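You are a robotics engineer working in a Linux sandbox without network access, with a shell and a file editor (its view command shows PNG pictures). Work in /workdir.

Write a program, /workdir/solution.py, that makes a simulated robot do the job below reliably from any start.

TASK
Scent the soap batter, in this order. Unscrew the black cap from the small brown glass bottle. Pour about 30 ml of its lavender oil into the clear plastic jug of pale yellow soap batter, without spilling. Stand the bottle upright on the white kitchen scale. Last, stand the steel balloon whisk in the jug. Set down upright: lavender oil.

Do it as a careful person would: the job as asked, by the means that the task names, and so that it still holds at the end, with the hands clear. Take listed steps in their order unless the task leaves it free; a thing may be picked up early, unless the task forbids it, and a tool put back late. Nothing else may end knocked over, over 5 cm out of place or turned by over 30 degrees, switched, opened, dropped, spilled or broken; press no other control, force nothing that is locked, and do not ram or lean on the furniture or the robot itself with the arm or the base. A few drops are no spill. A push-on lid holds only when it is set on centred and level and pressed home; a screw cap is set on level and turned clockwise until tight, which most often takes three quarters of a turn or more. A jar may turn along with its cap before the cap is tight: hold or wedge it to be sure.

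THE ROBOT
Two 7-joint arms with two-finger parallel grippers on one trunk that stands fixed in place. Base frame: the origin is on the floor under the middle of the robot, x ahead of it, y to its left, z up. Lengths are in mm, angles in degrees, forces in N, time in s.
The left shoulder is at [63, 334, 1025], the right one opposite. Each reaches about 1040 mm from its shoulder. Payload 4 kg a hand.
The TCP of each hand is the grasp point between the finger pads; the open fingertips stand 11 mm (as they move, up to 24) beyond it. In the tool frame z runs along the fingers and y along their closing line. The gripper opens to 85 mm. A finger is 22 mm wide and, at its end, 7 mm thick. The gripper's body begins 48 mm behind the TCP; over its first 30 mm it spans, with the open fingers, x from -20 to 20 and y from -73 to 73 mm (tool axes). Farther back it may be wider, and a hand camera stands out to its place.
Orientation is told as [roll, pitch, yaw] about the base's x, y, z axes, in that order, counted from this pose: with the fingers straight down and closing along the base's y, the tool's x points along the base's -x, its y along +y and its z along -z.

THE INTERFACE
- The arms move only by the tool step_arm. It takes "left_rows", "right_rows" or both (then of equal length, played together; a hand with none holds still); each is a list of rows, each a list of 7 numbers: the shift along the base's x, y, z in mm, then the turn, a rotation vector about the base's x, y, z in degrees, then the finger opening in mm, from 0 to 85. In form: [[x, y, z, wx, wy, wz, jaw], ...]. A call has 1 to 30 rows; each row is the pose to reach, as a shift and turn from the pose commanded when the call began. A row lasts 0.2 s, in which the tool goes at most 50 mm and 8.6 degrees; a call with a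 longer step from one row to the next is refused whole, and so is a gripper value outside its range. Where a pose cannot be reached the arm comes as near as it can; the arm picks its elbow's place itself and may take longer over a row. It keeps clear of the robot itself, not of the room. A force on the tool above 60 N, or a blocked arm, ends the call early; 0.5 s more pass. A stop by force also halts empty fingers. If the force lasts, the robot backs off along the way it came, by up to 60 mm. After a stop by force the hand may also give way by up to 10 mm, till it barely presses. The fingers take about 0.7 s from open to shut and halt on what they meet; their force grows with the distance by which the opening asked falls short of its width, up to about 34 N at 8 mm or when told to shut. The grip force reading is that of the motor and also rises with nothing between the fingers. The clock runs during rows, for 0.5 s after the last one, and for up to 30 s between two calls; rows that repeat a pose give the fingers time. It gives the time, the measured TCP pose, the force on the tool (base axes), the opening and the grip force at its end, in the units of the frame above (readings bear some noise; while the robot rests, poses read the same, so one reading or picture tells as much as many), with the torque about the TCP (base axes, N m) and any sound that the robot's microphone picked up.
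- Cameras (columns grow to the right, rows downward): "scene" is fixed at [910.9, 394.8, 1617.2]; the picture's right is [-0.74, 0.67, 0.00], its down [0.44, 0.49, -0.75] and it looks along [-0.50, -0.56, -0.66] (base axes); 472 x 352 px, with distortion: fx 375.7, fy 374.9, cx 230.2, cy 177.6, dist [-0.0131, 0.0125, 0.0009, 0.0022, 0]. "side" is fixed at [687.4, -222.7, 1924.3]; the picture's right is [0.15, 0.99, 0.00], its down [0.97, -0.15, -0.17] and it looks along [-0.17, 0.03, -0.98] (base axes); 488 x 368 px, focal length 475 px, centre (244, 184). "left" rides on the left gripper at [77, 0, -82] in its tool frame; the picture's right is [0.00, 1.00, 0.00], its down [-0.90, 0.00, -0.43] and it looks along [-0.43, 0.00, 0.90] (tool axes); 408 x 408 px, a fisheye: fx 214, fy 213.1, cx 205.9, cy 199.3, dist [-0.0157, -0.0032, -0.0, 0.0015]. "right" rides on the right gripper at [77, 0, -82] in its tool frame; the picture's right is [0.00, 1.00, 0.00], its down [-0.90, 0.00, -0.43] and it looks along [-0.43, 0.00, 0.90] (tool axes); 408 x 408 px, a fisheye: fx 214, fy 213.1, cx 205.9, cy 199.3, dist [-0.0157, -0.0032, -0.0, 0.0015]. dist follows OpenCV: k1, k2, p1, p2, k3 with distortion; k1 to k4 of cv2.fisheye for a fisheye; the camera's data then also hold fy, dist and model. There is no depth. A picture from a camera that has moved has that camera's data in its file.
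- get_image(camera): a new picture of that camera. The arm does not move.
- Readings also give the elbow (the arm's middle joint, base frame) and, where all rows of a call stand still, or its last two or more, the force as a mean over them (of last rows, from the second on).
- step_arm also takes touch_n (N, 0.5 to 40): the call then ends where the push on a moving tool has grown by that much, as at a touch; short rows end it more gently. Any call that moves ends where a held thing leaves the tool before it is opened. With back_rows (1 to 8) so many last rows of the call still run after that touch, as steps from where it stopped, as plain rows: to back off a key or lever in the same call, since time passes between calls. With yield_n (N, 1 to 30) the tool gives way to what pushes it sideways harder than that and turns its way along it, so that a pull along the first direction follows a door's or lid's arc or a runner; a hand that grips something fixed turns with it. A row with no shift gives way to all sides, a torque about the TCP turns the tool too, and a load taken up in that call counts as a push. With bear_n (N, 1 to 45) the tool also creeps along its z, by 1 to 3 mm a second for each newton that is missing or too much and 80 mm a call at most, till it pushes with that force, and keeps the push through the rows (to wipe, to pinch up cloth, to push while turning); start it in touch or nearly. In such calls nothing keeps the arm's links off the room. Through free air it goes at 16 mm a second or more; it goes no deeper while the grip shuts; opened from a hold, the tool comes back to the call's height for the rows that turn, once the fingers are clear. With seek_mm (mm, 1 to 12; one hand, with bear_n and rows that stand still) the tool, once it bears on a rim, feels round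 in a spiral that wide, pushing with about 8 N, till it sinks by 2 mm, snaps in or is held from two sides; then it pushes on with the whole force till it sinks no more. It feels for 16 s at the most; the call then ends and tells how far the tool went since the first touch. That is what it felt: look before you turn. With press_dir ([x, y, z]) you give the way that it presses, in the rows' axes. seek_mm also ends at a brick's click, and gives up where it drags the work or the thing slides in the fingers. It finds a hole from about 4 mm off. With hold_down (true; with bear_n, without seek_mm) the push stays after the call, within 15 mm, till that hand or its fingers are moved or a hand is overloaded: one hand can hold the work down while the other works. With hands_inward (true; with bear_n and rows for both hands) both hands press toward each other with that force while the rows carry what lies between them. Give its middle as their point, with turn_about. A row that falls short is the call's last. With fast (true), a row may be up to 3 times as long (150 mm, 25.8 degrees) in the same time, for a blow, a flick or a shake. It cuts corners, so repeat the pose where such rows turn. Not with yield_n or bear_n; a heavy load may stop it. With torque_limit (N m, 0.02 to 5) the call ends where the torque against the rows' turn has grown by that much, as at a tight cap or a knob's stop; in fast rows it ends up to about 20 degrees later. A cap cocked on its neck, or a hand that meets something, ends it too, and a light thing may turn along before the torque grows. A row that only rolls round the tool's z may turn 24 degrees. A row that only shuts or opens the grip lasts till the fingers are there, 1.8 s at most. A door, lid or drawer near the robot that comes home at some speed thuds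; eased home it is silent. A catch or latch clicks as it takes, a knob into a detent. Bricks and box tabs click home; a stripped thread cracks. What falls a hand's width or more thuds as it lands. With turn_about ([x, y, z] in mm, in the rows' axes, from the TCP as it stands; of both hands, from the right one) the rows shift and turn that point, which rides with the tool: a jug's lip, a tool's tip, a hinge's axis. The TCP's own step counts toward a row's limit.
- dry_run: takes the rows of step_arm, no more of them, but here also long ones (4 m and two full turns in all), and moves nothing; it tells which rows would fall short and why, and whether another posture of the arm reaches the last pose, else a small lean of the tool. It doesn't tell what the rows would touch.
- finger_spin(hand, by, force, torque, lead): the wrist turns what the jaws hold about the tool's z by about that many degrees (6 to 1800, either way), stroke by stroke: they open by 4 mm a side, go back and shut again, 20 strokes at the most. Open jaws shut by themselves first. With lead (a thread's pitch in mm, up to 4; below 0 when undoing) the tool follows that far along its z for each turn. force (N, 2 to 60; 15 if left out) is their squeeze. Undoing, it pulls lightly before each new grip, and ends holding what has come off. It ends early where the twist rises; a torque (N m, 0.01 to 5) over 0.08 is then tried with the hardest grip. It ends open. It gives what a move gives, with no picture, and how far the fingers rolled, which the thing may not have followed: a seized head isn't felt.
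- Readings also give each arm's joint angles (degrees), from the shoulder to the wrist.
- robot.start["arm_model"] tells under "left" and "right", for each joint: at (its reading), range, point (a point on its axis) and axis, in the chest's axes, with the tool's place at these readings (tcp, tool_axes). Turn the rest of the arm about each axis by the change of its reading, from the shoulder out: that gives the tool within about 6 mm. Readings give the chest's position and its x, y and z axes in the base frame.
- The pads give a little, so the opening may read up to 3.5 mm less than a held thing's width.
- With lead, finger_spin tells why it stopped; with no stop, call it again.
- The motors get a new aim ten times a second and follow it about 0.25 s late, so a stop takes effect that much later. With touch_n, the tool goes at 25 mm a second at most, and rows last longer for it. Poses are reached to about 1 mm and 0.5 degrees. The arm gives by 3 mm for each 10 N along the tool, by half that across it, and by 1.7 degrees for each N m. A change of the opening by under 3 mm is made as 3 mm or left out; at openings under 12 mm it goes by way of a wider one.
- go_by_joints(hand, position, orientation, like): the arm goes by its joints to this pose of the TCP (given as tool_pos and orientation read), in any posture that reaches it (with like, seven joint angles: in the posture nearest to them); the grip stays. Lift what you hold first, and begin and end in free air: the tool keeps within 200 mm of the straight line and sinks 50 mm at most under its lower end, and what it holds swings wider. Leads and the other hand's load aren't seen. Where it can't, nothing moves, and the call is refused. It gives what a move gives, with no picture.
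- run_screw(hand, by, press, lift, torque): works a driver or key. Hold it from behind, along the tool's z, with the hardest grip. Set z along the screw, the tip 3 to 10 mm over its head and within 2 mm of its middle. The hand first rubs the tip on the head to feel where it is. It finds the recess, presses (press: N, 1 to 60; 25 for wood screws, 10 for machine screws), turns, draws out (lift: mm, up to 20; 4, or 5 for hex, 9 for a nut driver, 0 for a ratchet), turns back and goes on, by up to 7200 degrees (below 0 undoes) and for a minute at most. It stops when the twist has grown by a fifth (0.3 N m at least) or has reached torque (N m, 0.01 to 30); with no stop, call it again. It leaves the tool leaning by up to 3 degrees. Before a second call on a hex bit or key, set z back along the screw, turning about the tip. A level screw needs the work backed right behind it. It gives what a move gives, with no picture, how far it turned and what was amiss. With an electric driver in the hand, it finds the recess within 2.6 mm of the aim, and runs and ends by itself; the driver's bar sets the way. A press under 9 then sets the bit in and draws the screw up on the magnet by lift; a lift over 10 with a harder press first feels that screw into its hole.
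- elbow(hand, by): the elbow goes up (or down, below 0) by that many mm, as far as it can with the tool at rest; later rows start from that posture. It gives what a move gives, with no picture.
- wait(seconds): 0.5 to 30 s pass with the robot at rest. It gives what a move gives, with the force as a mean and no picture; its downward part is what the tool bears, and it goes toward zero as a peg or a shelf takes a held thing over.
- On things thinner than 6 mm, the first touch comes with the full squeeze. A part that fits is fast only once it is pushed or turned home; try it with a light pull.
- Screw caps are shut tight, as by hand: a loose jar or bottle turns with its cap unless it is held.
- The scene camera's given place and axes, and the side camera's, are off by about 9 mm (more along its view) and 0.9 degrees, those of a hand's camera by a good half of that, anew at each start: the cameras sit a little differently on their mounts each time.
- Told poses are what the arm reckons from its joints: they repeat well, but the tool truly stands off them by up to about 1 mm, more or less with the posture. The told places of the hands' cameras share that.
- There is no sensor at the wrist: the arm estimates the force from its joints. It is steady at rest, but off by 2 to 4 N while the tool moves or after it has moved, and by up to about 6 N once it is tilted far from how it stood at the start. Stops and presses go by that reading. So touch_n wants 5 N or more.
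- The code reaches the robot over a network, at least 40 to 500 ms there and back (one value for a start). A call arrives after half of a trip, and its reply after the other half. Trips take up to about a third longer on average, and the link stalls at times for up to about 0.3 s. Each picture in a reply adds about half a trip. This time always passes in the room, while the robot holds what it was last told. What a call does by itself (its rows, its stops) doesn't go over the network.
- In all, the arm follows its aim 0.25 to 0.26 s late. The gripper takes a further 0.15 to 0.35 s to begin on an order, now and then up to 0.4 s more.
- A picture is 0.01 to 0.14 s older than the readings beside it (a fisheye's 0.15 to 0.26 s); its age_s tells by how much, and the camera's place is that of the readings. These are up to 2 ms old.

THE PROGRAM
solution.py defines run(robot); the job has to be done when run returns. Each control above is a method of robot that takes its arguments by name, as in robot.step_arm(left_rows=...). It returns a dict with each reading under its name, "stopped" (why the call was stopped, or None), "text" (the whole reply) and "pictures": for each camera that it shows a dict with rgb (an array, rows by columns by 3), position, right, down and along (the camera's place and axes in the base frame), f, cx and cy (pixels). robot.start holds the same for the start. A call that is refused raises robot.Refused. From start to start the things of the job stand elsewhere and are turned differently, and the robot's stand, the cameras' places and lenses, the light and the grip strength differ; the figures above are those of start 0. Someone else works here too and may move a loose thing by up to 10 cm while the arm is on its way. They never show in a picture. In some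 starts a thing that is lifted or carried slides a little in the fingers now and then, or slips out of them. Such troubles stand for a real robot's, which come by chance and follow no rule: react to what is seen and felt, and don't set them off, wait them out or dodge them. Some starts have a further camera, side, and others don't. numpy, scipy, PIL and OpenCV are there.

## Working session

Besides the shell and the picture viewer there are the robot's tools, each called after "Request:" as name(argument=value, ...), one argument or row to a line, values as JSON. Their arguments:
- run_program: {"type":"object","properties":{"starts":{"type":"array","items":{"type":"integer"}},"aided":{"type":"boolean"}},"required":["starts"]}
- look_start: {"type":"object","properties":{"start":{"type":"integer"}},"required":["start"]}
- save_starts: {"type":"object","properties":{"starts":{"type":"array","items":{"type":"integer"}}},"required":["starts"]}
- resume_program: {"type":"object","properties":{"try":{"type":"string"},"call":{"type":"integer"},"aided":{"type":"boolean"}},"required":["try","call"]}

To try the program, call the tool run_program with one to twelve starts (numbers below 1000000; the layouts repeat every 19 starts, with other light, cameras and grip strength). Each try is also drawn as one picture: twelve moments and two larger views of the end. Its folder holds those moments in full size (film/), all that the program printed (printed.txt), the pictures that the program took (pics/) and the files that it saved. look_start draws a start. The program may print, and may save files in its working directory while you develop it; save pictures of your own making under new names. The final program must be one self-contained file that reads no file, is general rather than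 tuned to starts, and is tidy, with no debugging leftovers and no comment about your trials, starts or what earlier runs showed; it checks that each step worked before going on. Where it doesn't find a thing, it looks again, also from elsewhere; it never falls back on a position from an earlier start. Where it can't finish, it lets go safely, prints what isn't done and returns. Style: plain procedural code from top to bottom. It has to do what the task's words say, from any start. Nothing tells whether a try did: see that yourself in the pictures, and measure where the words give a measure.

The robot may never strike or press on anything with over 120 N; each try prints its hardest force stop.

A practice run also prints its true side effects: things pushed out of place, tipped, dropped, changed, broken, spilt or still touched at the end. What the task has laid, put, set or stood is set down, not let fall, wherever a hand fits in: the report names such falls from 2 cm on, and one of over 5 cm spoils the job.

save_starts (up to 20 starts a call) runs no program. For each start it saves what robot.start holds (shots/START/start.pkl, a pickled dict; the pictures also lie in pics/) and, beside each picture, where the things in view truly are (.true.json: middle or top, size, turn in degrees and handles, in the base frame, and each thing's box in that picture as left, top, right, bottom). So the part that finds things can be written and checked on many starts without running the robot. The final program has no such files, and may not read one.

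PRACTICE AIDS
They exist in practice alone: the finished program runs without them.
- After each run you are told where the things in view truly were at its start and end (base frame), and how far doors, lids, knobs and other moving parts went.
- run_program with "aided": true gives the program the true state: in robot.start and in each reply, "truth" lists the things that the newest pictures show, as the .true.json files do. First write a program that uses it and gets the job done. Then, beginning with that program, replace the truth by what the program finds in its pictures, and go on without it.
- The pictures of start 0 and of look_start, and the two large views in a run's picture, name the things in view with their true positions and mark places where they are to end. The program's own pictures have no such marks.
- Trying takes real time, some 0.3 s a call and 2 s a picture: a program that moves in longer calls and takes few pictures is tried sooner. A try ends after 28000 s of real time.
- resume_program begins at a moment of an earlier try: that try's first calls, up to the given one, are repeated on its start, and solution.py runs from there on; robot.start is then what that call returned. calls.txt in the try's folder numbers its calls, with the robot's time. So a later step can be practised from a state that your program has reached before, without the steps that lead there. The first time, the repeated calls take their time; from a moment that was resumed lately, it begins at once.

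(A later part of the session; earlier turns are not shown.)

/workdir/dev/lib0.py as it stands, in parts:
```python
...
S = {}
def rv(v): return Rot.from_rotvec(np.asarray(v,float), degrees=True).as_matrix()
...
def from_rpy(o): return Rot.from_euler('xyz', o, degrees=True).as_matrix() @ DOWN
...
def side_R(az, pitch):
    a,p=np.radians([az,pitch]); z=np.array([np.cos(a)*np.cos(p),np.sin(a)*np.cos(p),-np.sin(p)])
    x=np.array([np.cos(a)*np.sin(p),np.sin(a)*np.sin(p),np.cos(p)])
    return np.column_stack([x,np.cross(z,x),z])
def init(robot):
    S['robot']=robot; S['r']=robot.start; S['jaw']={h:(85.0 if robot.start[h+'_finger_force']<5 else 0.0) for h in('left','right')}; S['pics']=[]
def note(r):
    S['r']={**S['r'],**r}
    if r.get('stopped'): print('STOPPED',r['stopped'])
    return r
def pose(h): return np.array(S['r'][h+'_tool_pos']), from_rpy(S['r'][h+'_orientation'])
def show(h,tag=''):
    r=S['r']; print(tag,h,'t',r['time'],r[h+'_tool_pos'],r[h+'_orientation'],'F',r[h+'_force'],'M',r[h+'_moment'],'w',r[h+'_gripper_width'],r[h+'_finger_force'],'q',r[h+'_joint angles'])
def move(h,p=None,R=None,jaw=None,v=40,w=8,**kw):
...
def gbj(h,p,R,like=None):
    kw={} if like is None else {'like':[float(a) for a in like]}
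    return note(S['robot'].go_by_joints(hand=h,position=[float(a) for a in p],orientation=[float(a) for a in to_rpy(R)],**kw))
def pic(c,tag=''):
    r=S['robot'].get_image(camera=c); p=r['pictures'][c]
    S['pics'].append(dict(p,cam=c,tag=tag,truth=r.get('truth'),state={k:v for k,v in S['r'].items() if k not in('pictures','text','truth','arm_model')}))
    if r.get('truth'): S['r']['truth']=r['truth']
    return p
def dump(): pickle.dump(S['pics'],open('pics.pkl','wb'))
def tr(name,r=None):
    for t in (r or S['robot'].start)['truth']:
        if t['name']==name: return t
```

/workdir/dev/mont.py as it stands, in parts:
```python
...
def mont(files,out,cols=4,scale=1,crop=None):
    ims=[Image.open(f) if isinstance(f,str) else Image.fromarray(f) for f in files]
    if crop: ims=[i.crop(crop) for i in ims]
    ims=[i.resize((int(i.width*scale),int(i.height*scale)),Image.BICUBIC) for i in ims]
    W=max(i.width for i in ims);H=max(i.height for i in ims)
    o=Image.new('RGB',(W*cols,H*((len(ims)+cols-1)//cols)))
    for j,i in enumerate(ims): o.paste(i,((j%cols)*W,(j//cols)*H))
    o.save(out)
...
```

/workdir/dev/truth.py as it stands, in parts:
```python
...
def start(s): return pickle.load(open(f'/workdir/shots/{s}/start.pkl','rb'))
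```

View /workdir/dev/a.png

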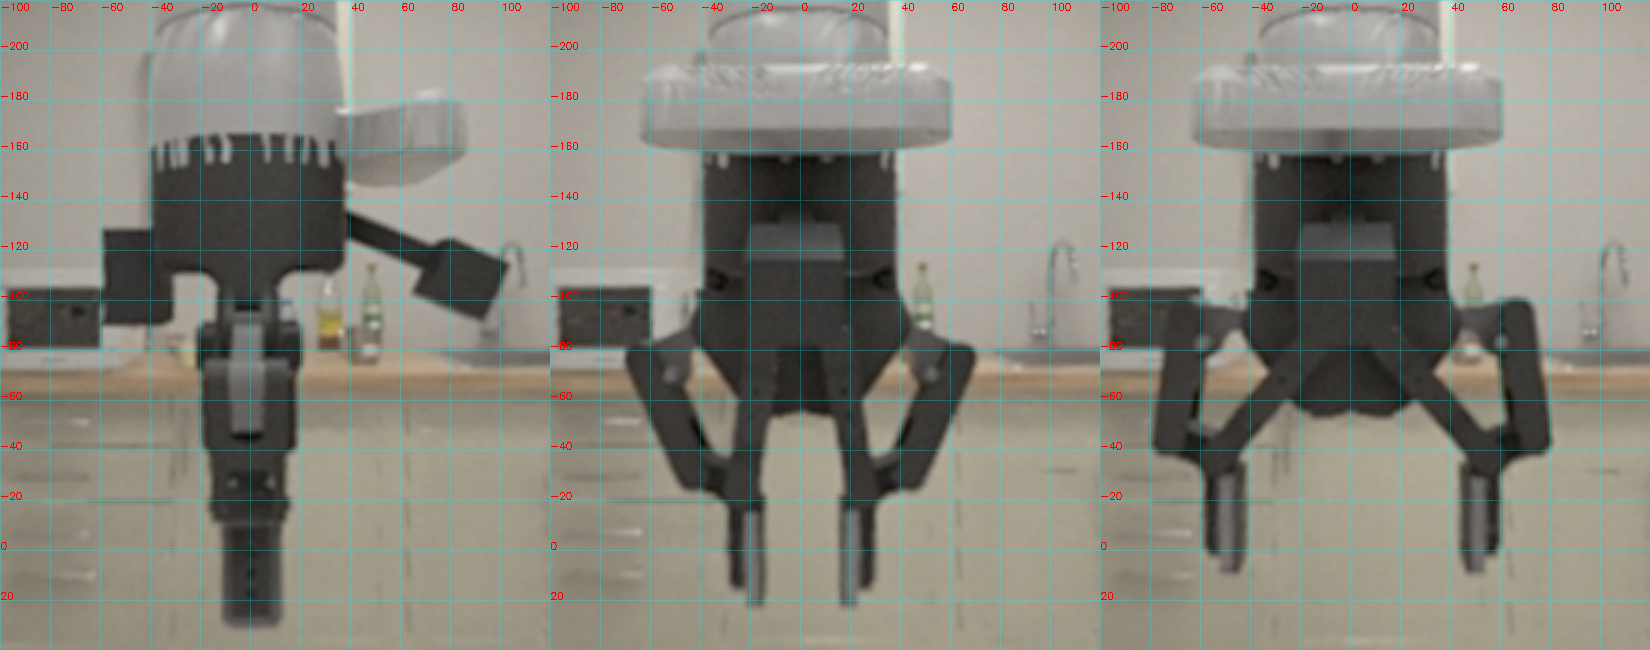

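```bash
cd /workdir && cat > dev/kin0.py <<'E'
def fk(m,Q):
    Q=np.atleast_2d(Q); n=len(Q)
    R=np.tile(np.eye(3),(n,1,1)); t=np.zeros((n,3))+m['chest']
    pts=[];axs=[]
    for i in range(7):
        a=np.array(m['axis'][i]);a=a/np.linalg.norm(a);p=np.array(m['point'][i])
        pts.append(R@p+t);axs.append(R@a)
        K=np.cross(np.eye(3),a); th=np.radians(Q[:,i]-m['at'][i])[:,None,None]
        R=R@(np.eye(3)+np.sin(th)*K+(1-np.cos(th))*(K@K)); t=pts[-1]-R@p
    return R@np.array(m['tcp'])+t,R@np.array(m['tool_axes']).T,np.stack(pts,1),np.stack(axs,1)
def ik(m,p,R,Q,it=40,null=0.05):
    Q=np.atleast_2d(Q).astype(float).copy(); lo,hi=np.array(m['range']).T
    for k in range(it):
        P,Rs,pts,axs=fk(m,Q)
        e=np.concatenate([(p-P)/300,Rot.from_matrix(R@Rs.transpose(0,2,1)).as_rotvec()],1)
        J=np.concatenate([np.cross(axs,P[:,None]-pts)/300,axs],2).transpose(0,2,1)
        Ji=J.transpose(0,2,1)@np.linalg.inv(J@J.transpose(0,2,1)+1e-3*np.eye(6))
        d=(Ji@e[...,None])[...,0]
        d*=np.minimum(1,0.5/(np.abs(d).max(1,keepdims=True)+1e-9))
        Q=np.clip(Q+np.degrees(d),lo,hi)
    return Q,np.linalg.norm(e,axis=1)*300,pts
def model(st,h): return dict(st['arm_model'][h],chest=np.array(st['chest position']))
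def best_q(m,p,R,q0):
    lo,hi=np.array(m['range']).T
    Q,e,pts=ik(m,np.array(p,float),R,np.vstack([np.random.RandomState(0).uniform(lo,hi,(150,7)),np.clip(q0+np.random.RandomState(1).normal(0,30,(50,7)),lo,hi)]))
    mar=np.minimum(Q-lo,hi-Q).min(1)
    c=np.where(e<1,0,1e4)+np.abs(Q-q0).sum(1)*0.1-np.minimum(mar,30)*2+np.maximum(0,1200-pts[:,3,2])*0.3
    i=c.argmin(); return Q[i],e[i]
E
python3 -c "
exec(open('dev/lib0.py').read()); exec(open('dev/kin0.py').read())
import sys; sys.path.insert(0,'dev'); from truth import *
st=start(0); m=model(st,'right')
print(fk(m,[132.2, -60.4, 116.2, 108.5, -53.2, 51.4, 131.9])[:2]); print(fk(m,[175.3, -73.5, 95.7, 37.2, 75.4, 99.8, 147.0])[0])
m=model(st,'left'); print(fk(m,[36.6, 26.0, 15.2, 72.6, -6.7, 82.0, 68.0])[0])
np.set_printoptions(precision=1,suppress=True)
t=time.time()
for p,az in (([614,-8,838],-60),([614,-8,838],-30),([339,11,838],-90),([448,180,856],-80),([536,-471,990],-60),([353,-72,990],-90)):
    print(p,az,best_q(m,p,side_R(az,25),np.array(m['at'])))
print(time.time()-t)
for s in range(20):
    st=start(s); print(s,st['left_joint angles'],st['right_joint angles'])
"
```

```text
(array([[ 499.5117045 ,  -79.8248118 , 1079.53398816]]), array([[[-7.15220909e-04,  9.99995745e-01,  2.89120032e-03],
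        [-1.08255847e-03, -2.89197363e-03,  9.99995412e-01],
        [ 9.99999158e-01,  7.12087734e-04,  1.08462226e-03]]]))
[[ 718.9246887  -181.12591021  900.04201233]]
[[ 499.98032992  100.33154071 1049.64063335]]
[614, -8, 838] -60 (array([  39.7,   61.3,   40.2,  111.5, -131.1,   80.5,  144.7]), np.float64(2.406077547937136e-13))
[614, -8, 838] -30 (array([ 28. ,  52.8,  -5.9, 121. ,  -3.9, -58.9,   5.6]), np.float64(5.977461086355104e-13))
[339, 11, 838] -90 (array([  3.4,  53.3,  -5.6, 136.8,  77.6, -62.2,  11.8]), np.float64(2.9631759600657125e-13))
[448, 180, 856] -80 (array([-51.9,  62.4, -45.9, 121.7, -50.3,  31.5, 149.4]), np.float64(2.6333289058407753e-13))
[536, -471, 990] -60 (array([  55.6,   59.5,   -8.6,   53.2, -127.3,   -3.9,  134. ]), np.float64(3.929122899701799e-13))
[353, -72, 990] -90 (array([ 18.2,  25.8,  -5.4, 128.8, -98.6,  55.6, 152.4]), np.float64(2.644765170667987e-13))
0.24138450622558594
0 [33.2, 9.8, -5.4, 75.7, 0.9, 94.6, 141.6] [80.6, -14.1, 41.2, 77.9, 10.0, 112.5, 143.6]
1 [41.9, 20.0, -0.4, 42.2, 0.2, 117.4, 137.7] [115.7, -33.4, 76.5, 86.2, 33.1, 100.5, 144.9]
2 [30.3, 5.9, -3.7, 70.2, 0.4, 103.7, 146.2] [31.4, 2.4, 0.6, 77.2, 0.0, 100.3, 149.1]
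3 [11.8, 6.4, -25.6, 80.3, 2.8, 93.8, 143.3] [30.1, -0.4, 1.8, 79.0, 0.0, 101.5, 151.6]
4 [32.4, 27.5, -5.3, 40.0, 2.6, 112.6, 143.8] [-49.0, 21.1, -90.3, 82.0, 21.2, 97.5, 141.6]
5 [32.7, 13.6, -10.5, 75.5, 2.4, 91.1, 137.0] [31.6, -2.4, 4.7, 80.6, 0.2, 101.7, 153.1]
6 [41.1, 16.3, -0.4, 56.0, 0.1, 107.7, 138.5] [104.1, -22.3, 62.9, 76.2, 21.4, 112.9, 145.7]
7 [37.8, 14.8, -5.0, 66.7, 1.3, 98.6, 137.6] [-48.0, 20.8, -87.9, 85.6, 20.8, 93.3, 141.5]
8 [27.7, 11.6, -14.3, 74.5, 2.9, 94.2, 138.5] [-42.8, 6.6, -62.1, 81.3, 5.8, 95.6, 161.4]
9 [-12.2, 15.8, -47.5, 77.6, 11.6, 91.5, 146.1] [-42.5, 13.3, -73.1, 80.3, 12.8, 95.6, 151.1]
10 [4.2, 15.7, -29.3, 74.6, 7.6, 91.6, 147.7] [43.7, -1.4, 15.6, 78.1, 0.5, 103.3, 152.0]
11 [38.5, 32.8, -2.4, 35.1, 1.3, 112.1, 139.9] [114.8, -23.5, 74.5, 91.7, 22.7, 94.5, 140.2]
12 [35.5, 26.9, -2.4, 51.8, 1.1, 101.3, 142.6] [22.7, 18.3, 57.1, 76.1, -15.3, 93.5, -148.0]
13 [14.1, 6.0, -22.2, 80.4, 2.1, 94.1, 143.9] [-31.2, 14.5, -63.7, 82.5, 12.8, 91.0, 148.4]
14 [36.3, 8.6, -0.4, 76.3, 0.1, 95.0, 143.4] [-50.8, 20.9, -91.6, 82.3, 21.2, 97.7, 142.1]
15 [44.5, 21.8, 0.1, 44.5, -0.1, 113.7, 135.6] [93.9, -15.0, 65.7, 77.7, 14.4, 108.0, 155.6]
16 [26.2, 35.7, -7.5, 41.1, 4.4, 103.4, 148.8] [74.3, -8.0, 41.4, 77.5, 5.7, 108.4, 148.5]
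17 [36.7, 12.7, -4.0, 67.1, 1.0, 100.2, 139.7] [120.0, -29.0, 71.5, 91.4, 27.6, 97.6, 133.0]
18 [24.5, 36.0, -12.3, 40.9, 7.4, 103.6, 147.3] [85.7, -11.7, 47.3, 78.6, 9.0, 109.1, 143.9]
19 [28.0, 26.4, -14.6, 49.3, 6.6, 104.9, 140.5] [120.2, -26.5, 74.7, 90.7, 25.6, 96.1, 135.7]
```

```bash
cd /workdir && cat > dev/e2.py <<'E'
def goto(h,p,R):
    m=model(S['robot'].start,h); q,e=best_q(m,p,R,np.array(S['r'][h+'_joint angles'])); print('plan',q.round(),e)
    r=gbj(h,p,R,q); show(h,'goto'); return r
def things():
    for t in S['r']['truth']:
        if 'lavender' in t['name']: print('   ',t)
def run(robot):
    init(robot)
    b=np.array(tr('lavender oil bottle')['centre']); j=np.array(tr('plastic funnel jug')['centre']); s=np.array(tr('kitchen scale pan')['top'])
    az=-50; R=side_R(az,25); g=np.array([b[0],b[1],839])-6*R[:,2]
    goto('left',g-90*R[:,2]+[0,0,120],R); pic('left','side')
    move('left',g-90*R[:,2],R); pic('left','side')
    move('left',g-45*R[:,2],R); pic('left','side')
    move('left',g,R,v=15); pic('left','side'); show('left')
    move('left',g,R,jaw=0); pic('left','side'); show('left'); things()
    Rc=from_rpy([0,0,az+180])
    goto('right',[b[0],b[1],1030],Rc)
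    move('right',[b[0],b[1],930],Rc,jaw=45); pic('right')
    move('right',[b[0],b[1],897],Rc,v=10); show('right'); pic('right'); pic('left'); pic('scene')
    for k in range(8):
        r=note(robot.finger_spin(hand='right',by=-50 if k<3 else -180,force=40,torque=2,lead=-3)); print([l for l in r['text'].split('\n') if not l.startswith(('left_','right_','chest'))]); show('right'); show('left'); pic('left','spin'); things()
        if r['right_finger_force']>5: break
    dump()
E
cat dev/lib0.py dev/kin0.py dev/e2.py > solution.py
```

```text
(no output)
```

Request:
run_program(
  starts=[0],
  aided=true,
)

```text
start 0: the program ran to its end; ended at 60 s after 21 calls; force stops 0; side effects: lavender oil is still touched; lavender oil/cap is still touched; picture: runs/003_start0/film.png
truly, at the start (base frame, mm): lavender oil bottle middle [614.0, -8.0, 842.0], turned -10.0 degrees; plastic funnel jug middle [536.0, -471.0, 860.0], turned 142.0 degrees; kitchen scale pan top [548.0, 130.0, 818.0], turned -90.0 degrees; large balloon whisk middle [719.0, -181.0, 817.0], turned -144.0 degrees; kitchen scale tare button middle [444.0, 75.0, 819.0], slid to -0.0 (shut 0.0, open 2.0); kitchen scale middle [530.0, 130.0, 809.0], turned -90.0 degrees; lavender oil bottle cap middle [614.0, -8.0, 880.0], turned -10.0 degrees
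truly, at the end (base frame, mm): lavender oil bottle middle [614.0, -9.0, 843.0], turned -5.0 degrees; plastic funnel jug middle [536.0, -471.0, 860.0], turned 142.0 degrees; kitchen scale pan top [548.0, 130.0, 818.0], turned -90.0 degrees; large balloon whisk middle [719.0, -181.0, 817.0], turned -144.0 degrees; lavender oil bottle cap middle [614.0, -9.0, 882.0], turned 82.0 degrees; steel measuring tablespoon middle [692.0, 89.0, 804.0], turned -82.0 degrees; kitchen scale middle [530.0, 130.0, 809.0], turned -90.0 degrees; kitchen scale tare button middle [444.0, 75.0, 819.0], slid to -0.0 (shut 0.0, open 2.0); alcohol spray bottle middle [860.0, 150.0, 912.0], turned -90.0 degrees; blender cord middle [1011.0, 154.0, 806.0]; stick blender middle [1051.0, -129.0, 825.0], turned 79.0 degrees
truly, parts that move: kitchen scale tare button slides from 0 (shut) to 2 (open) mm: -0 at the start, -0 to -0 on the way, -0 at the end; alcohol spray bottle trigger turns from 0 (shut) to 20 (open) degrees: -0 at the start, -0 to -0 on the way, -0 at the end
, 2.8, 0.8] M [-0.06, -0.23, -0.23] w 85.1 0.0 q [17.7, 24.5, 10.0, 127.6, -123.5, 49.1, 151.4]
 left t 12.8 [610.1, -3.5, 840.9] [0.1, 65.4, 130.2] F [-2.3, 2.7, -0.3] M [-0.32, -0.08, 0.15] w 85.1 0.0 q [31.2, 53.9, 19.0, 118.2, -143.0, 66.0, 160.3]
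 left t 15.0 [610.3, -3.6, 842.4] [-0.4, 65.0, 129.4] F [-1.0, 2.3, 0.7] M [-0.27, -0.04, -0.12] w 39.5 33.5 q [31.3, 53.5, 19.2, 118.0, -142.3, 65.3, 160.0]
    {'name': 'lavender oil bottle', 'centre': [614.0, -8.0, 842.0], 'size': [40.0, 40.0, 85.0], 'yaw': -10.0, 'tilt': 0, 'foot_top_z': [800.0, 885.0]}
    {'name': 'lavender oil bottle cap', 'centre': [614.0, -8.0, 880.0], 'size': [29.0, 28.0, 15.0], 'yaw': -10.0, 'tilt': 0, 'foot_top_z': [873.0, 888.0]}
plan [ 34.  52.  16.  28. -13. 101. -76.] 4.793590478993271e-13
goto right t 27.5 [614.2, -8.3, 1029.9] [0.2, 0.1, 130.1] F [0.4, 1.0, 0.3] M [-0.15, 0.16, -0.03] w 85.1 0.1 q [34.1, 52.1, 17.6, 28.0, -13.9, 101.0, -75.6]
 right t 31.0 [614.1, -8.0, 896.1] [-0.1, -0.1, 129.6] F [1.9, 0.2, -1.0] M [-0.05, 0.33, -0.02] w 45.2 0.1 q [35.6, 52.9, 14.7, 51.2, -12.1, 77.0, -74.3]
['time: 38.8', 'fingers rolled: -50.0', 'strokes: 1']
 right t 38.8 [614.0, -8.1, 897.3] [0.0, 0.1, 179.7] F [1.5, -0.2, -0.1] M [0.01, 0.27, -0.08] w 44.1 0.1 q [31.7, 52.6, 4.2, 50.9, -3.3, 76.5, -28.6]
 left t 38.8 [610.3, -3.7, 842.4] [-0.5, 65.0, 129.4] F [-1.8, 1.8, 0.2] M [-0.24, -0.13, 0.05] w 39.5 33.8 q [31.3, 53.5, 19.2, 118.0, -142.3, 65.2, 160.0]
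    {'name': 'lavender oil bottle', 'centre': [614.0, -8.0, 843.0], 'size': [40.0, 40.0, 85.0], 'yaw': -10.0, 'tilt': 0, 'foot_top_z': [800.0, 885.0]}
    {'name': 'lavender oil bottle cap', 'centre': [614.0, -8.0, 881.0], 'size': [29.0, 28.0, 15.0], 'yaw': 40.0, 'tilt': 0, 'foot_top_z': [874.0, 889.0]}
STOPPED the grip shut on nothing
['time: 59.3', 'fingers rolled: -29.0', 'strokes: 1', 'stopped: the grip shut on nothing']
 right t 59.3 [634.7, 11.2, 896.2] [-1.3, -7.1, -129.3] F [2.5, 1.3, -0.7] M [-0.03, 0.51, -0.07] w 0.0 27.4 q [30.5, 69.5, -5.1, 15.2, 5.9, 102.5, 18.9]
 left t 59.3 [610.4, -3.8, 842.3] [-0.7, 65.0, 129.2] F [-2.3, 2.0, 0.3] M [-0.04, -0.28, -0.06] w 39.1 34.1 q [31.4, 53.5, 19.3, 118.0, -142.4, 65.3, 160.1]
    {'name': 'lavender oil bottle', 'centre': [614.0, -9.0, 843.0], 'size': [40.0, 40.0, 85.0], 'yaw': -5.0, 'tilt': 0, 'foot_top_z': [800.0, 885.0]}
    {'name': 'lavender oil bottle cap', 'centre': [614.0, -9.0, 882.0], 'size': [29.0, 28.0, 15.0], 'yaw': 82.0, 'tilt': 0, 'foot_top_z': [874.0, 889.0]}
```

```bash
cd /workdir && python3 -c "
import pickle,sys; sys.path.insert(0,'dev'); from mont import mont
P=pickle.load(open('runs/003_start0/pics.pkl','rb'))
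mont([p['rgb'] for p in P[1:9]],'dev/a.png',4,1.1)"
```

```text
(no output)
```

View /workdir/dev/a.png

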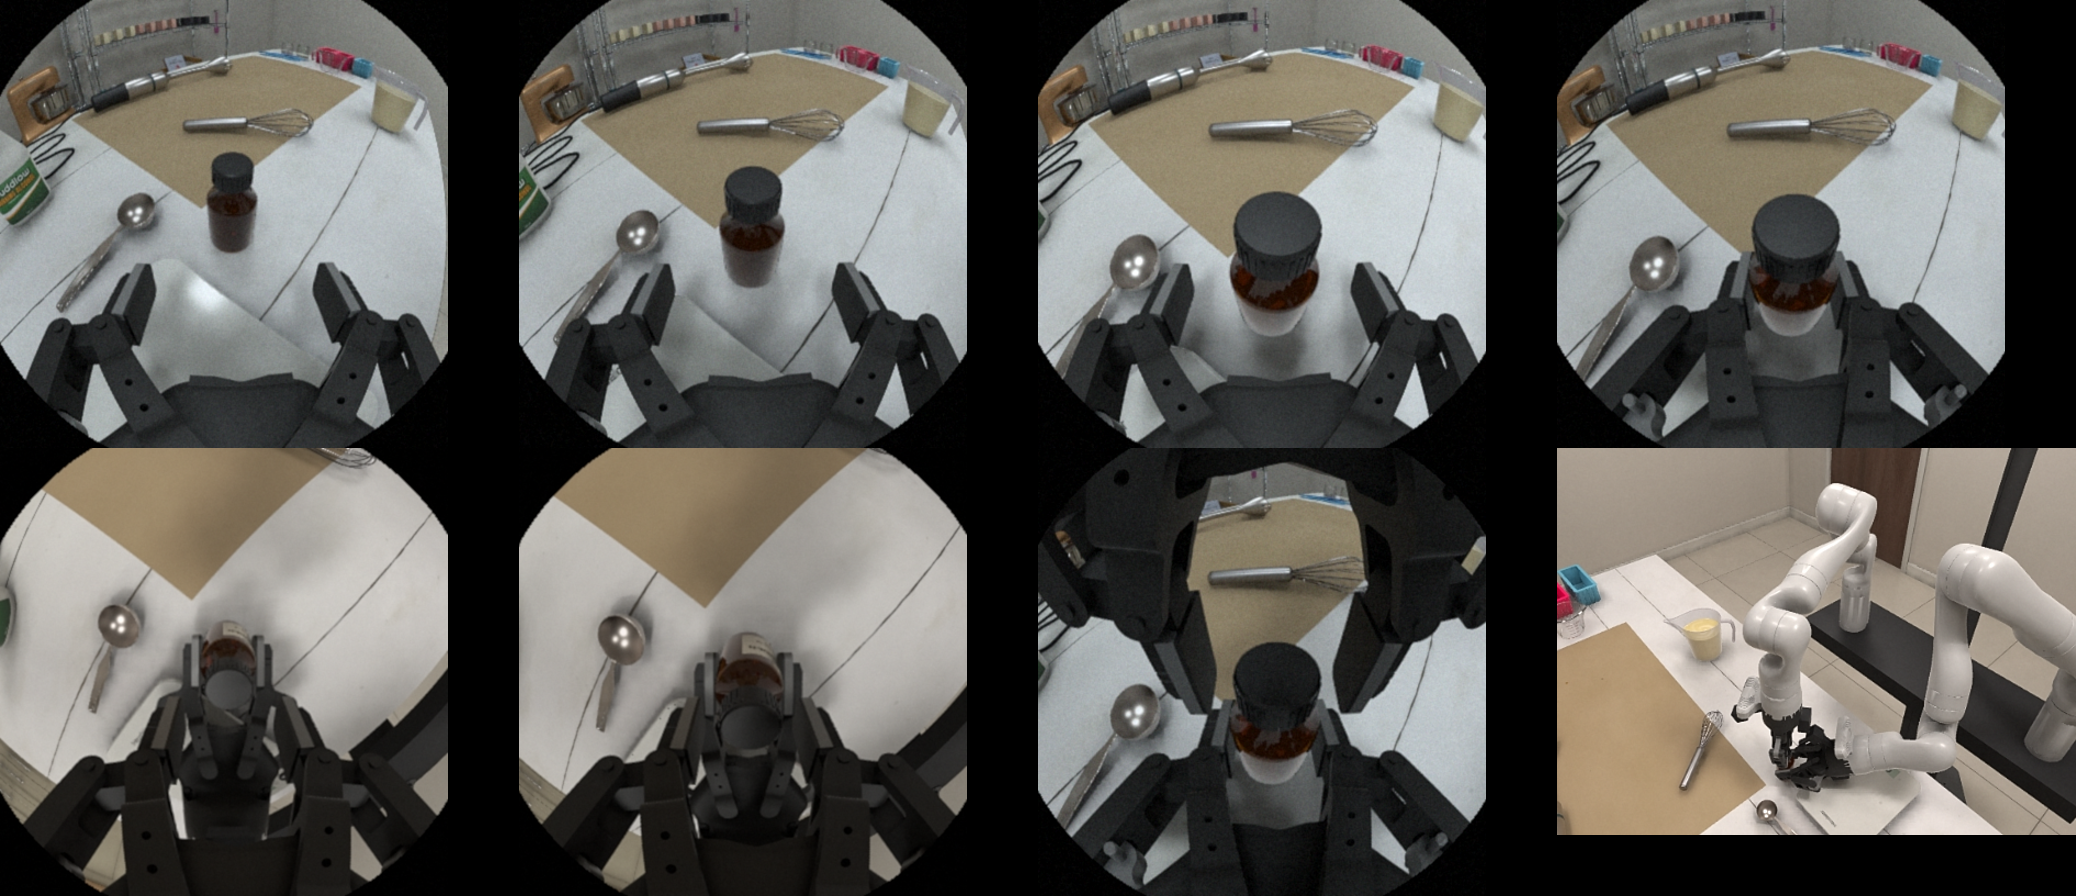

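View /workdir/runs/003_start0/film.png

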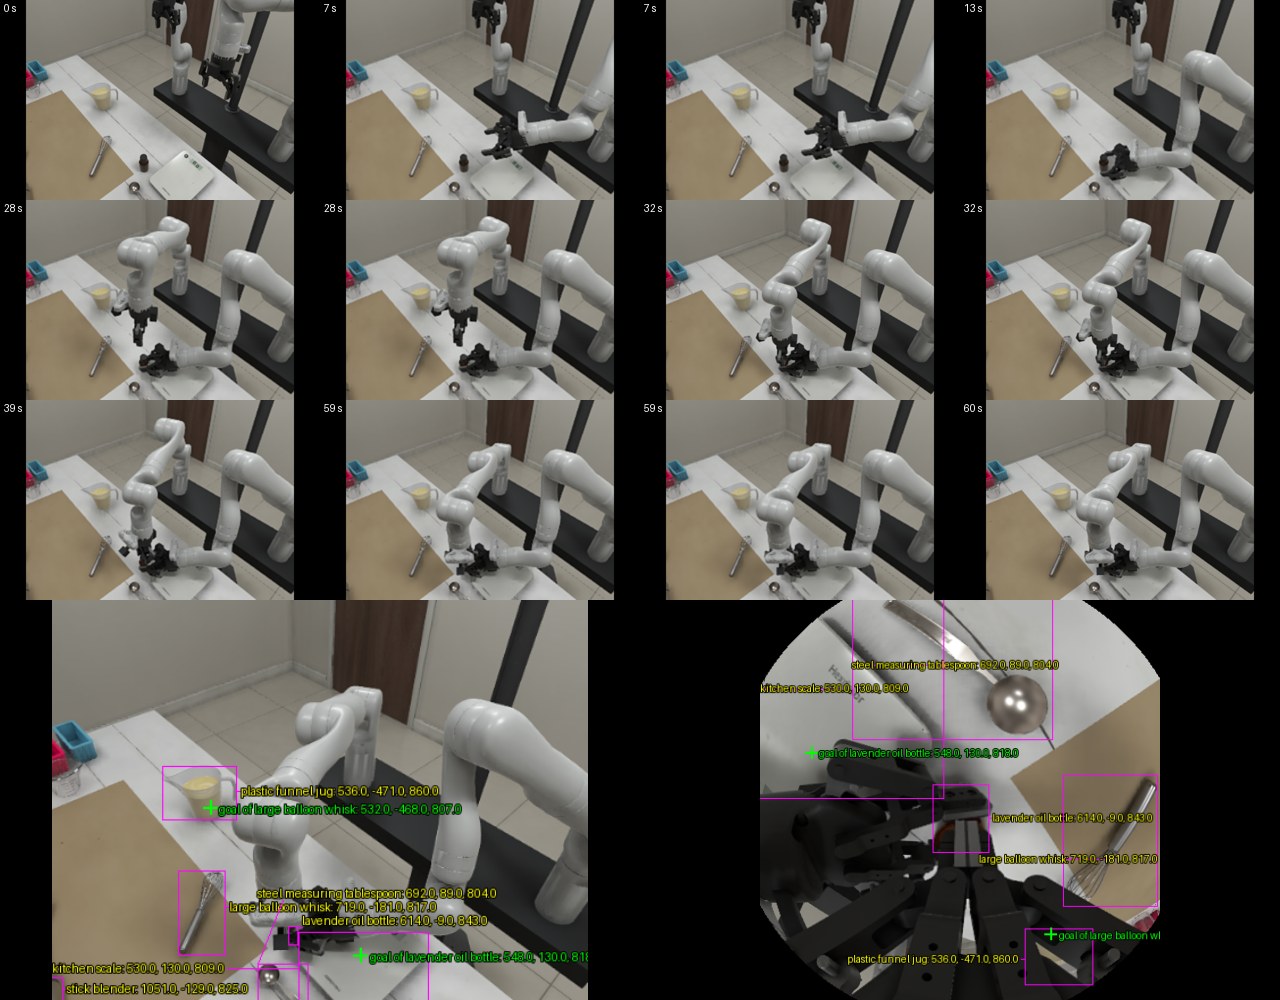

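```bash
cd /workdir && cat runs/003_start0/calls.txt | tr '\n' ';'; cat > dev/e3.py <<'E'
def goto(h,p,R):
    m=model(S['st0'],h); q,e=best_q(m,p,R,np.array(S['r'][h+'_joint angles'])); print('plan',q.round(),e)
    r=gbj(h,p,R,q); show(h,'goto'); return r
def things():
    for t in S['r']['truth']:
        if 'lavender' in t['name']: print('   ',t['name'][-6:],t['centre'],t['yaw'],t['tilt'])
def run(robot):
    init(robot); print('arm_model' in robot.start)
    az=-50
    for k in range(16):
        p=pose('right')[0]
        move('right',[614,-8,p[2]],from_rpy([0,0,az+180-30]),jaw=42)
        r=note(robot.finger_spin(hand='right',by=-60,force=40,torque=2,lead=-3)); print([l for l in r['text'].split('\n') if not l.startswith(('left_','right_','chest'))]); print(r['right_tool_pos'],r['right_orientation'],r['right_gripper_width'],r['right_force']); pic('left','spin'); things()
        if r['right_finger_force']>5: break
    move('right',pose('right')[0]+[0,0,40],jaw=0,v=10); show('right'); pic('left'); things()
    dump()
E
cat dev/lib0.py dev/kin0.py dev/e3.py > solution.py
```

```text
1 7.2 s go_by_joints;2 7.5 s get_image;3 9.1 s step_arm;4 9.4 s get_image;5 10.8 s step_arm;6 11.1 s get_image;7 12.8 s step_arm;8 13.1 s get_image;9 15.0 s step_arm;10 15.3 s get_image;11 27.5 s go_by_joints;12 28.9 s step_arm;13 29.2 s get_image;14 31.0 s step_arm;15 31.3 s get_image;16 31.8 s get_image;17 32.3 s get_image;18 38.8 s finger_spin;19 39.1 s get_image;20 59.3 s finger_spin;21 59.6 s get_image;
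```

Request:
resume_program(
  try="003_start0",
  call=17,
  aided=true,
)

```text
start 0: the program ran to its end; ended at 189 s after 50 calls; force stops 0; side effects: lavender oil is still touched; picture: runs/004_start0/film.png
truly, at the start (base frame, mm): lavender oil bottle middle [614.0, -8.0, 842.0], turned -10.0 degrees; plastic funnel jug middle [536.0, -471.0, 860.0], turned 142.0 degrees; kitchen scale pan top [548.0, 130.0, 818.0], turned -90.0 degrees; large balloon whisk middle [719.0, -181.0, 817.0], turned -144.0 degrees; kitchen scale tare button middle [444.0, 75.0, 819.0], slid to -0.0 (shut 0.0, open 2.0); kitchen scale middle [530.0, 130.0, 809.0], turned -90.0 degrees; lavender oil bottle cap middle [614.0, -8.0, 880.0], turned -10.0 degrees
truly, at the end (base frame, mm): lavender oil bottle middle [614.0, -8.0, 843.0], turned -10.0 degrees; plastic funnel jug middle [536.0, -471.0, 860.0], turned 142.0 degrees; kitchen scale pan top [548.0, 130.0, 818.0], turned -90.0 degrees; large balloon whisk middle [719.0, -181.0, 817.0], turned -144.0 degrees; lavender oil bottle cap middle [614.0, -8.0, 884.0], turned -140.0 degrees; steel measuring tablespoon middle [692.0, 89.0, 804.0], turned -82.0 degrees; kitchen scale middle [530.0, 130.0, 809.0], turned -90.0 degrees; kitchen scale tare button middle [444.0, 75.0, 819.0], slid to -0.0 (shut 0.0, open 2.0); alcohol spray bottle middle [860.0, 150.0, 912.0], turned -90.0 degrees; blender cord middle [1011.0, 154.0, 806.0]
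truly, parts that move: kitchen scale tare button slides from 0 (shut) to 2 (open) mm: -0 at the start, -0 to -0 on the way, -0 at the end
2.6 [1.7, 0.1, -2.0]
    bottle [614.0, -8.0, 843.0] -10.0 0
    le cap [614.0, -8.0, 884.0] -70.0 0
['time: 89.2', 'fingers rolled: -60.0', 'strokes: 1']
[613.8, -7.9, 899.6] [0.1, 0.2, 160.3] 43.7 [1.5, 0.1, -0.7]
    bottle [614.0, -8.0, 843.0] -10.0 0
    le cap [614.0, -8.0, 884.0] -10.0 0
['time: 99.1', 'fingers rolled: -60.0', 'strokes: 1']
[614.1, -8.5, 900.6] [-0.1, 0.2, 159.9] 42.9 [1.0, -0.6, -1.2]
    bottle [614.0, -8.0, 843.0] -10.0 0
    le cap [614.0, -8.0, 884.0] 50.0 0
['time: 108.6', 'fingers rolled: -60.0', 'strokes: 1']
[613.8, -7.7, 900.7] [0.0, 0.0, 160.1] 42.6 [2.7, 0.8, -1.1]
    bottle [614.0, -8.0, 843.0] -10.0 0
    le cap [614.0, -8.0, 884.0] 110.0 0
['time: 118.4', 'fingers rolled: -60.0', 'strokes: 1']
[614.0, -8.3, 900.9] [0.0, 0.1, 159.8] 44.1 [1.4, 0.6, -1.2]
    bottle [614.0, -8.0, 843.0] -10.0 0
    le cap [614.0, -8.0, 884.0] 169.0 0
['time: 127.9', 'fingers rolled: -60.0', 'strokes: 1']
[613.7, -7.9, 902.0] [-0.1, 0.2, 160.0] 43.7 [2.6, 1.3, -1.1]
    bottle [614.0, -8.0, 843.0] -10.0 0
    le cap [614.0, -8.0, 884.0] -130.0 0
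['time: 137.7', 'fingers rolled: -60.0', 'strokes: 1']
[614.2, -8.1, 902.1] [-0.2, -0.1, 160.0] 42.6 [1.8, 0.8, -1.0]
    bottle [614.0, -8.0, 843.0] -10.0 0
    le cap [614.0, -8.0, 884.0] -71.0 0
['time: 147.2', 'fingers rolled: -60.0', 'strokes: 1']
[613.7, -8.4, 903.0] [0.2, 0.0, 159.9] 43.7 [1.5, -0.5, -0.4]
    bottle [614.0, -8.0, 843.0] -10.0 0
    le cap [614.0, -8.0, 884.0] -20.0 0
['time: 156.7', 'fingers rolled: -60.0', 'strokes: 1']
[614.2, -8.4, 903.7] [-0.1, -0.1, 160.0] 43.7 [0.3, 1.5, -1.0]
    bottle [614.0, -8.0, 843.0] -10.0 0
    le cap [614.0, -8.0, 884.0] 40.0 0
['time: 166.5', 'fingers rolled: -60.0', 'strokes: 1']
[613.8, -7.7, 903.9] [0.5, 0.1, 160.1] 43.7 [1.8, 1.3, -1.0]
    bottle [614.0, -8.0, 843.0] -10.0 0
    le cap [614.0, -8.0, 884.0] 101.0 0
['time: 176.3', 'fingers rolled: -60.0', 'strokes: 1']
[614.0, -8.5, 904.8] [-0.1, 0.2, 160.1] 42.6 [2.8, -1.2, -1.5]
    bottle [614.0, -8.0, 843.0] -10.0 0
    le cap [614.0, -9.0, 884.0] 161.0 0
['time: 185.8', 'fingers rolled: -60.0', 'strokes: 1']
[613.9, -8.3, 904.8] [-0.1, 0.3, 159.8] 43.7 [2.6, 1.5, -1.6]
    bottle [614.0, -8.0, 843.0] -10.0 0
    le cap [614.0, -8.0, 884.0] -140.0 0
 right t 188.0 [613.5, -8.1, 945.6] [-0.2, 0.3, 159.8] F [3.4, 1.6, -2.3] M [-0.21, 0.48, -0.15] w 0.0 27.3 q [32.0, 50.7, 5.3, 45.8, -4.1, 83.2, -48.4]
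    bottle [614.0, -8.0, 843.0] -10.0 0
    le cap [614.0, -8.0, 884.0] -140.0 0
```

```bash
cd /workdir && head -24 runs/004_start0/printed.txt; cat runs/004_start0/calls.txt | tr '\n' ';' | cut -c380-900
```

```text
True
['time: 41.0', 'fingers rolled: -60.0', 'strokes: 1']
[613.9, -8.0, 897.3] [0.1, 0.1, 160.2] 42.9 [2.1, 0.2, -0.1]
    bottle [614.0, -8.0, 843.0] -10.0 0
    le cap [614.0, -8.0, 881.0] 50.0 0
['time: 50.5', 'fingers rolled: -60.0', 'strokes: 1']
[613.7, -8.2, 897.6] [-0.2, 0.0, 159.9] 42.6 [2.8, 0.1, -0.9]
    bottle [614.0, -8.0, 843.0] -10.0 0
    le cap [614.0, -8.0, 882.0] 110.0 0
['time: 60.3', 'fingers rolled: -60.0', 'strokes: 1']
[613.9, -8.4, 898.4] [0.2, 0.1, 160.1] 43.7 [1.2, 0.4, -1.4]
    bottle [614.0, -8.0, 843.0] -10.0 0
    le cap [614.0, -8.0, 883.0] 170.0 0
['time: 69.9', 'fingers rolled: -60.0', 'strokes: 1']
[614.4, -8.0, 899.4] [0.0, 0.2, 160.2] 42.9 [1.2, -0.5, -0.8]
    bottle [614.0, -8.0, 843.0] -10.0 0
    le cap [614.0, -8.0, 883.0] -130.0 0
['time: 79.7', 'fingers rolled: -60.0', 'strokes: 1']
[613.7, -7.7, 899.2] [-0.1, 0.0, 159.6] 42.6 [1.7, 0.1, -2.0]
    bottle [614.0, -8.0, 843.0] -10.0 0
    le cap [614.0, -8.0, 884.0] -70.0 0
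['time: 89.2', 'fingers rolled: -60.0', 'strokes: 1']
[613.8, -7.9, 899.6] [0.1, 0.2, 160.3] 43.7 [1.5, 0.1, -0.7]
    bottle [614.0, -8.0, 843.0] -10.0 0
et_image;21 43.9 s step_arm;22 50.5 s finger_spin;23 50.8 s get_image;24 53.4 s step_arm;25 60.3 s finger_spin;26 60.6 s get_image;27 63.2 s step_arm;28 69.9 s finger_spin;29 70.2 s get_image;30 72.8 s step_arm;31 79.7 s finger_spin;32 80.0 s get_image;33 82.6 s step_arm;34 89.2 s finger_spin;35 89.6 s get_image;36 92.1 s step_arm;37 99.1 s finger_spin;38 99.4 s get_image;39 102.0 s step_arm;40 108.6 s finger_spin;41 108.9 s get_image;42 111.4 s step_arm;43 118.4 s finger_spin;44 118.7 s get_image;45 121.2 s step_ar
```

```bash
cd /workdir && cat > dev/e4.py <<'E'
def goto(h,p,R):
    m=model(S['robot'].start,h); q,e=best_q(m,p,R,np.array(S['r'][h+'_joint angles'])); print('plan',q.round(),e)
    r=gbj(h,p,R,q); show(h,'goto'); return r
def things():
    for t in S['r']['truth']:
        if 'lavender' in t['name']: print('   ',t['name'][-6:],t['centre'],t['yaw'],t['tilt'])
def run(robot):
    init(robot)
    move('right',[614,-8,900],from_rpy([0,0,130]),jaw=42)
    move('right',jaw=0); move('right',[614,-8,904]); show('right'); move('right',[614,-8,1020],v=20); pic('left','open'); things()
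    move('right',[560,-280,1020]); move('right',[560,-280,840]); move('right',[560,-280,815],touch_n=6); show('right'); move('right',jaw=45); move('right',[560,-280,1000])
    p0,R0=pose('left'); print(p0,R0)
    move('left',p0+[0,0,40],v=15); move('left',p0+[548-614,138,40],v=20); move('left',p0+[548-614,138,12],touch_n=6); show('left'); move('left',jaw=60); move('left',pose('left')[0]+[0,0,1]); 
    goto('right',[400,-60,1050],rv([20,0,0])@from_rpy([0,0,-90])); pic('right','scale'); pic('scene'); pic('left'); things()
    move('left',jaw=0); show('left'); pic('left'); things(); move('left',pose('left')[0]+[0,0,170],v=15)
    dump()
E
cat dev/lib0.py dev/kin0.py dev/e4.py > solution.py
```

```text
(no output)
```

Request:
resume_program(
  try="004_start0",
  call=34,
  aided=true,
)

```text
start 0: the program ran to its end; ended at 129 s after 22 calls; force stops 0; side effects: lavender oil is still touched; picture: runs/005_start0/film.png
truly, at the start (base frame, mm): lavender oil bottle middle [614.0, -8.0, 842.0], turned -10.0 degrees; plastic funnel jug middle [536.0, -471.0, 860.0], turned 142.0 degrees; kitchen scale pan top [548.0, 130.0, 818.0], turned -90.0 degrees; large balloon whisk middle [719.0, -181.0, 817.0], turned -144.0 degrees; kitchen scale tare button middle [444.0, 75.0, 819.0], slid to -0.0 (shut 0.0, open 2.0); kitchen scale middle [530.0, 130.0, 809.0], turned -90.0 degrees; lavender oil bottle cap middle [614.0, -8.0, 880.0], turned -10.0 degrees
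truly, at the end (base frame, mm): lavender oil bottle middle [548.0, 129.0, 1031.0], turned -10.0 degrees; plastic funnel jug middle [536.0, -471.0, 860.0], turned 142.0 degrees; kitchen scale pan top [548.0, 130.0, 818.0], turned -90.0 degrees; large balloon whisk middle [719.0, -181.0, 817.0], turned -144.0 degrees; kitchen scale middle [530.0, 130.0, 809.0], turned -90.0 degrees; kitchen scale tare button middle [444.0, 75.0, 819.0], slid to -0.0 (shut 0.0, open 2.0); steel measuring tablespoon middle [692.0, 89.0, 804.0], turned -82.0 degrees; alcohol spray bottle trigger middle [860.0, 180.0, 980.0], turned to -0.0 degrees (shut 0.0, open 20.0); alcohol spray bottle middle [860.0, 150.0, 912.0], turned -90.0 degrees; lavender oil bottle cap middle [559.0, -279.0, 807.0], turned -10.0 degrees
truly, parts that move: kitchen scale tare button slides from 0 (shut) to 2 (open) mm: -0 at the start, -0 to -0 on the way, -0 at the end; alcohol spray bottle trigger turns from 0 (shut) to 20 (open) degrees: -0 at the start, -0 to -0 on the way, -0 at the end
 right t 94.0 [613.8, -7.8, 904.1] [0.0, 0.2, 129.8] F [2.5, 0.4, -1.2] M [-0.13, 0.45, -0.09] w 28.9 33.7 q [35.1, 52.5, 12.9, 50.4, -10.2, 78.0, -75.2]
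    bottle [614.0, -8.0, 843.0] -10.0 0
    le cap [614.0, -8.0, 1005.0] -10.0 1
STOPPED stopped in row 1 (right hand): the force on the tool changed by as much as was asked; the commanded pose now lies on the row's line, as far along as the tool got
 right t 102.4 [559.3, -279.9, 823.9] [-0.1, 0.0, 129.9] F [0.5, 0.4, 2.0] M [-0.12, 0.09, -0.14] w 28.9 33.5 q [13.1, 40.2, 12.1, 93.1, -10.6, 47.8, -46.8]
[610.3  -3.7 842.2] [[ 0.26824871 -0.76869869  0.58064184]
 [-0.32657132 -0.63960426 -0.69588617]
 [ 0.90630779 -0.00295041 -0.42260796]]
STOPPED stopped in row 1 (left hand): the force on the tool changed by as much as was asked; the commanded pose now lies on the row's line, as far along as the tool got
 left t 111.8 [544.8, 133.8, 860.2] [-0.6, 65.0, 129.3] F [-2.7, 2.4, 1.1] M [0.0, -0.35, 0.24] w 39.5 34.0 q [15.1, 50.6, 25.4, 134.0, -124.9, 81.6, 169.7]
plan [ 14.  11. -15.  97. -17.  63.  69.] 4.831919076442613e-13
goto right t 121.3 [399.9, -59.6, 1049.9] [-0.1, 20.0, -90.0] F [1.4, 0.0, 0.1] M [-0.15, 0.13, 0.09] w 44.8 0.0 q [12.1, 11.7, -16.4, 96.7, -16.1, 63.4, 68.2]
    bottle [549.0, 129.0, 860.0] -10.0 0
    le cap [559.0, -279.0, 807.0] -10.0 0
 left t 124.8 [545.1, 134.0, 861.4] [-0.5, 65.0, 129.4] F [-2.5, 2.6, 0.4] M [0.01, -0.38, 0.09] w 39.5 32.9 q [15.1, 50.4, 25.4, 134.1, -124.8, 81.5, 169.6]
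    bottle [549.0, 129.0, 861.0] -10.0 0
    le cap [559.0, -279.0, 807.0] -10.0 0
```

```bash
cd /workdir && tail -1 runs/005_start0/calls.txt; cat >> dev/kin0.py <<'E'
def best_path(m,poses,q0):
    lo,hi=np.array(m['range']).T
    Q=np.vstack([np.random.RandomState(0).uniform(lo,hi,(150,7)),np.clip(q0+np.random.RandomState(1).normal(0,30,(50,7)),lo,hi)])
    mar=np.full(len(Q),999.);err=np.zeros(len(Q));low=np.zeros(len(Q))
    for k,(p,R) in enumerate(poses):
        Q,e,pts=ik(m,np.array(p,float),R,Q,40 if k==0 else 6)
        if k==0: Q0=Q.copy()
        mar=np.minimum(mar,np.minimum(Q-lo,hi-Q).min(1)); err=np.maximum(err,e); low=np.maximum(low,1150-pts[:,3,2])
    c=np.where(err<1,0,1e4)+np.abs(Q0-q0).sum(1)*0.05-np.minimum(mar,30)*2+low*0.3
    i=c.argmin(); return Q0[i],Q[i],err[i],mar[i]
E
cat > dev/e5.py <<'E'
def goto(h,p,R):
    m=model(S['robot'].start,h); q,e=best_q(m,p,R,np.array(S['r'][h+'_joint angles'])); print('plan',q.round(),e)
    r=gbj(h,p,R,q); show(h,'goto'); return r
def things():
    for t in S['r']['truth']:
        if t['name']=='lavender oil bottle': print('   ',t)
def run(robot):
    init(robot)
    p0,R0=pose('left'); mouth=R0.T@(np.array([548.3,129,1031+42.5])-p0); up=R0.T@[0,0,1]
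    az=-65; a=np.array([np.cos(np.radians(az)),np.sin(np.radians(az)),0]); d=np.cross([0,0,1],a)  # tilt toward the hand's left
    axis=np.cross([0,0,1],d); Ru=side_R(az,25); lip=mouth+Ru.T@d*10
    L=np.array([532,-468,975])-8*d
    def at(t):
        R=rv(axis*t)@Ru; return L+[0,0,max(0,60-t)*1.0]-R@lip,R
    goto('right',L+a*150+[0,0,-10],side_R(az+180,15)) if 0 else None
    goto('right',[420,-570,960],side_R(42,10)); pic('right')
    print(best_path(model(robot.start,'left'),[at(t) for t in range(0,111,10)],np.array(S['r']['left_joint angles'])))
    move('left',*at(0),v=20); show('left'); pic('left'); pic('right')
    for t in [20,40,50,60,65,70,74,78,82,86,90]:
        r=move('left',*at(t),w=3); show('left',t); print([l for l in r['text'].split('\n') if not l.startswith(('left_','right_','chest','time'))])
        if t>=50:
            pic('left',t); pic('right',t); things()
    dump()
E
cat dev/lib0.py dev/kin0.py dev/e5.py > solution.py; python3 -c "
import pickle,sys; sys.path.insert(0,'dev'); from mont import mont
P=pickle.load(open('runs/005_start0/pics.pkl','rb'))
mont([p['rgb'] for p in P[:4]],'dev/a.png',4,1.1)"
```

```text
56 128.5 s step_arm
```

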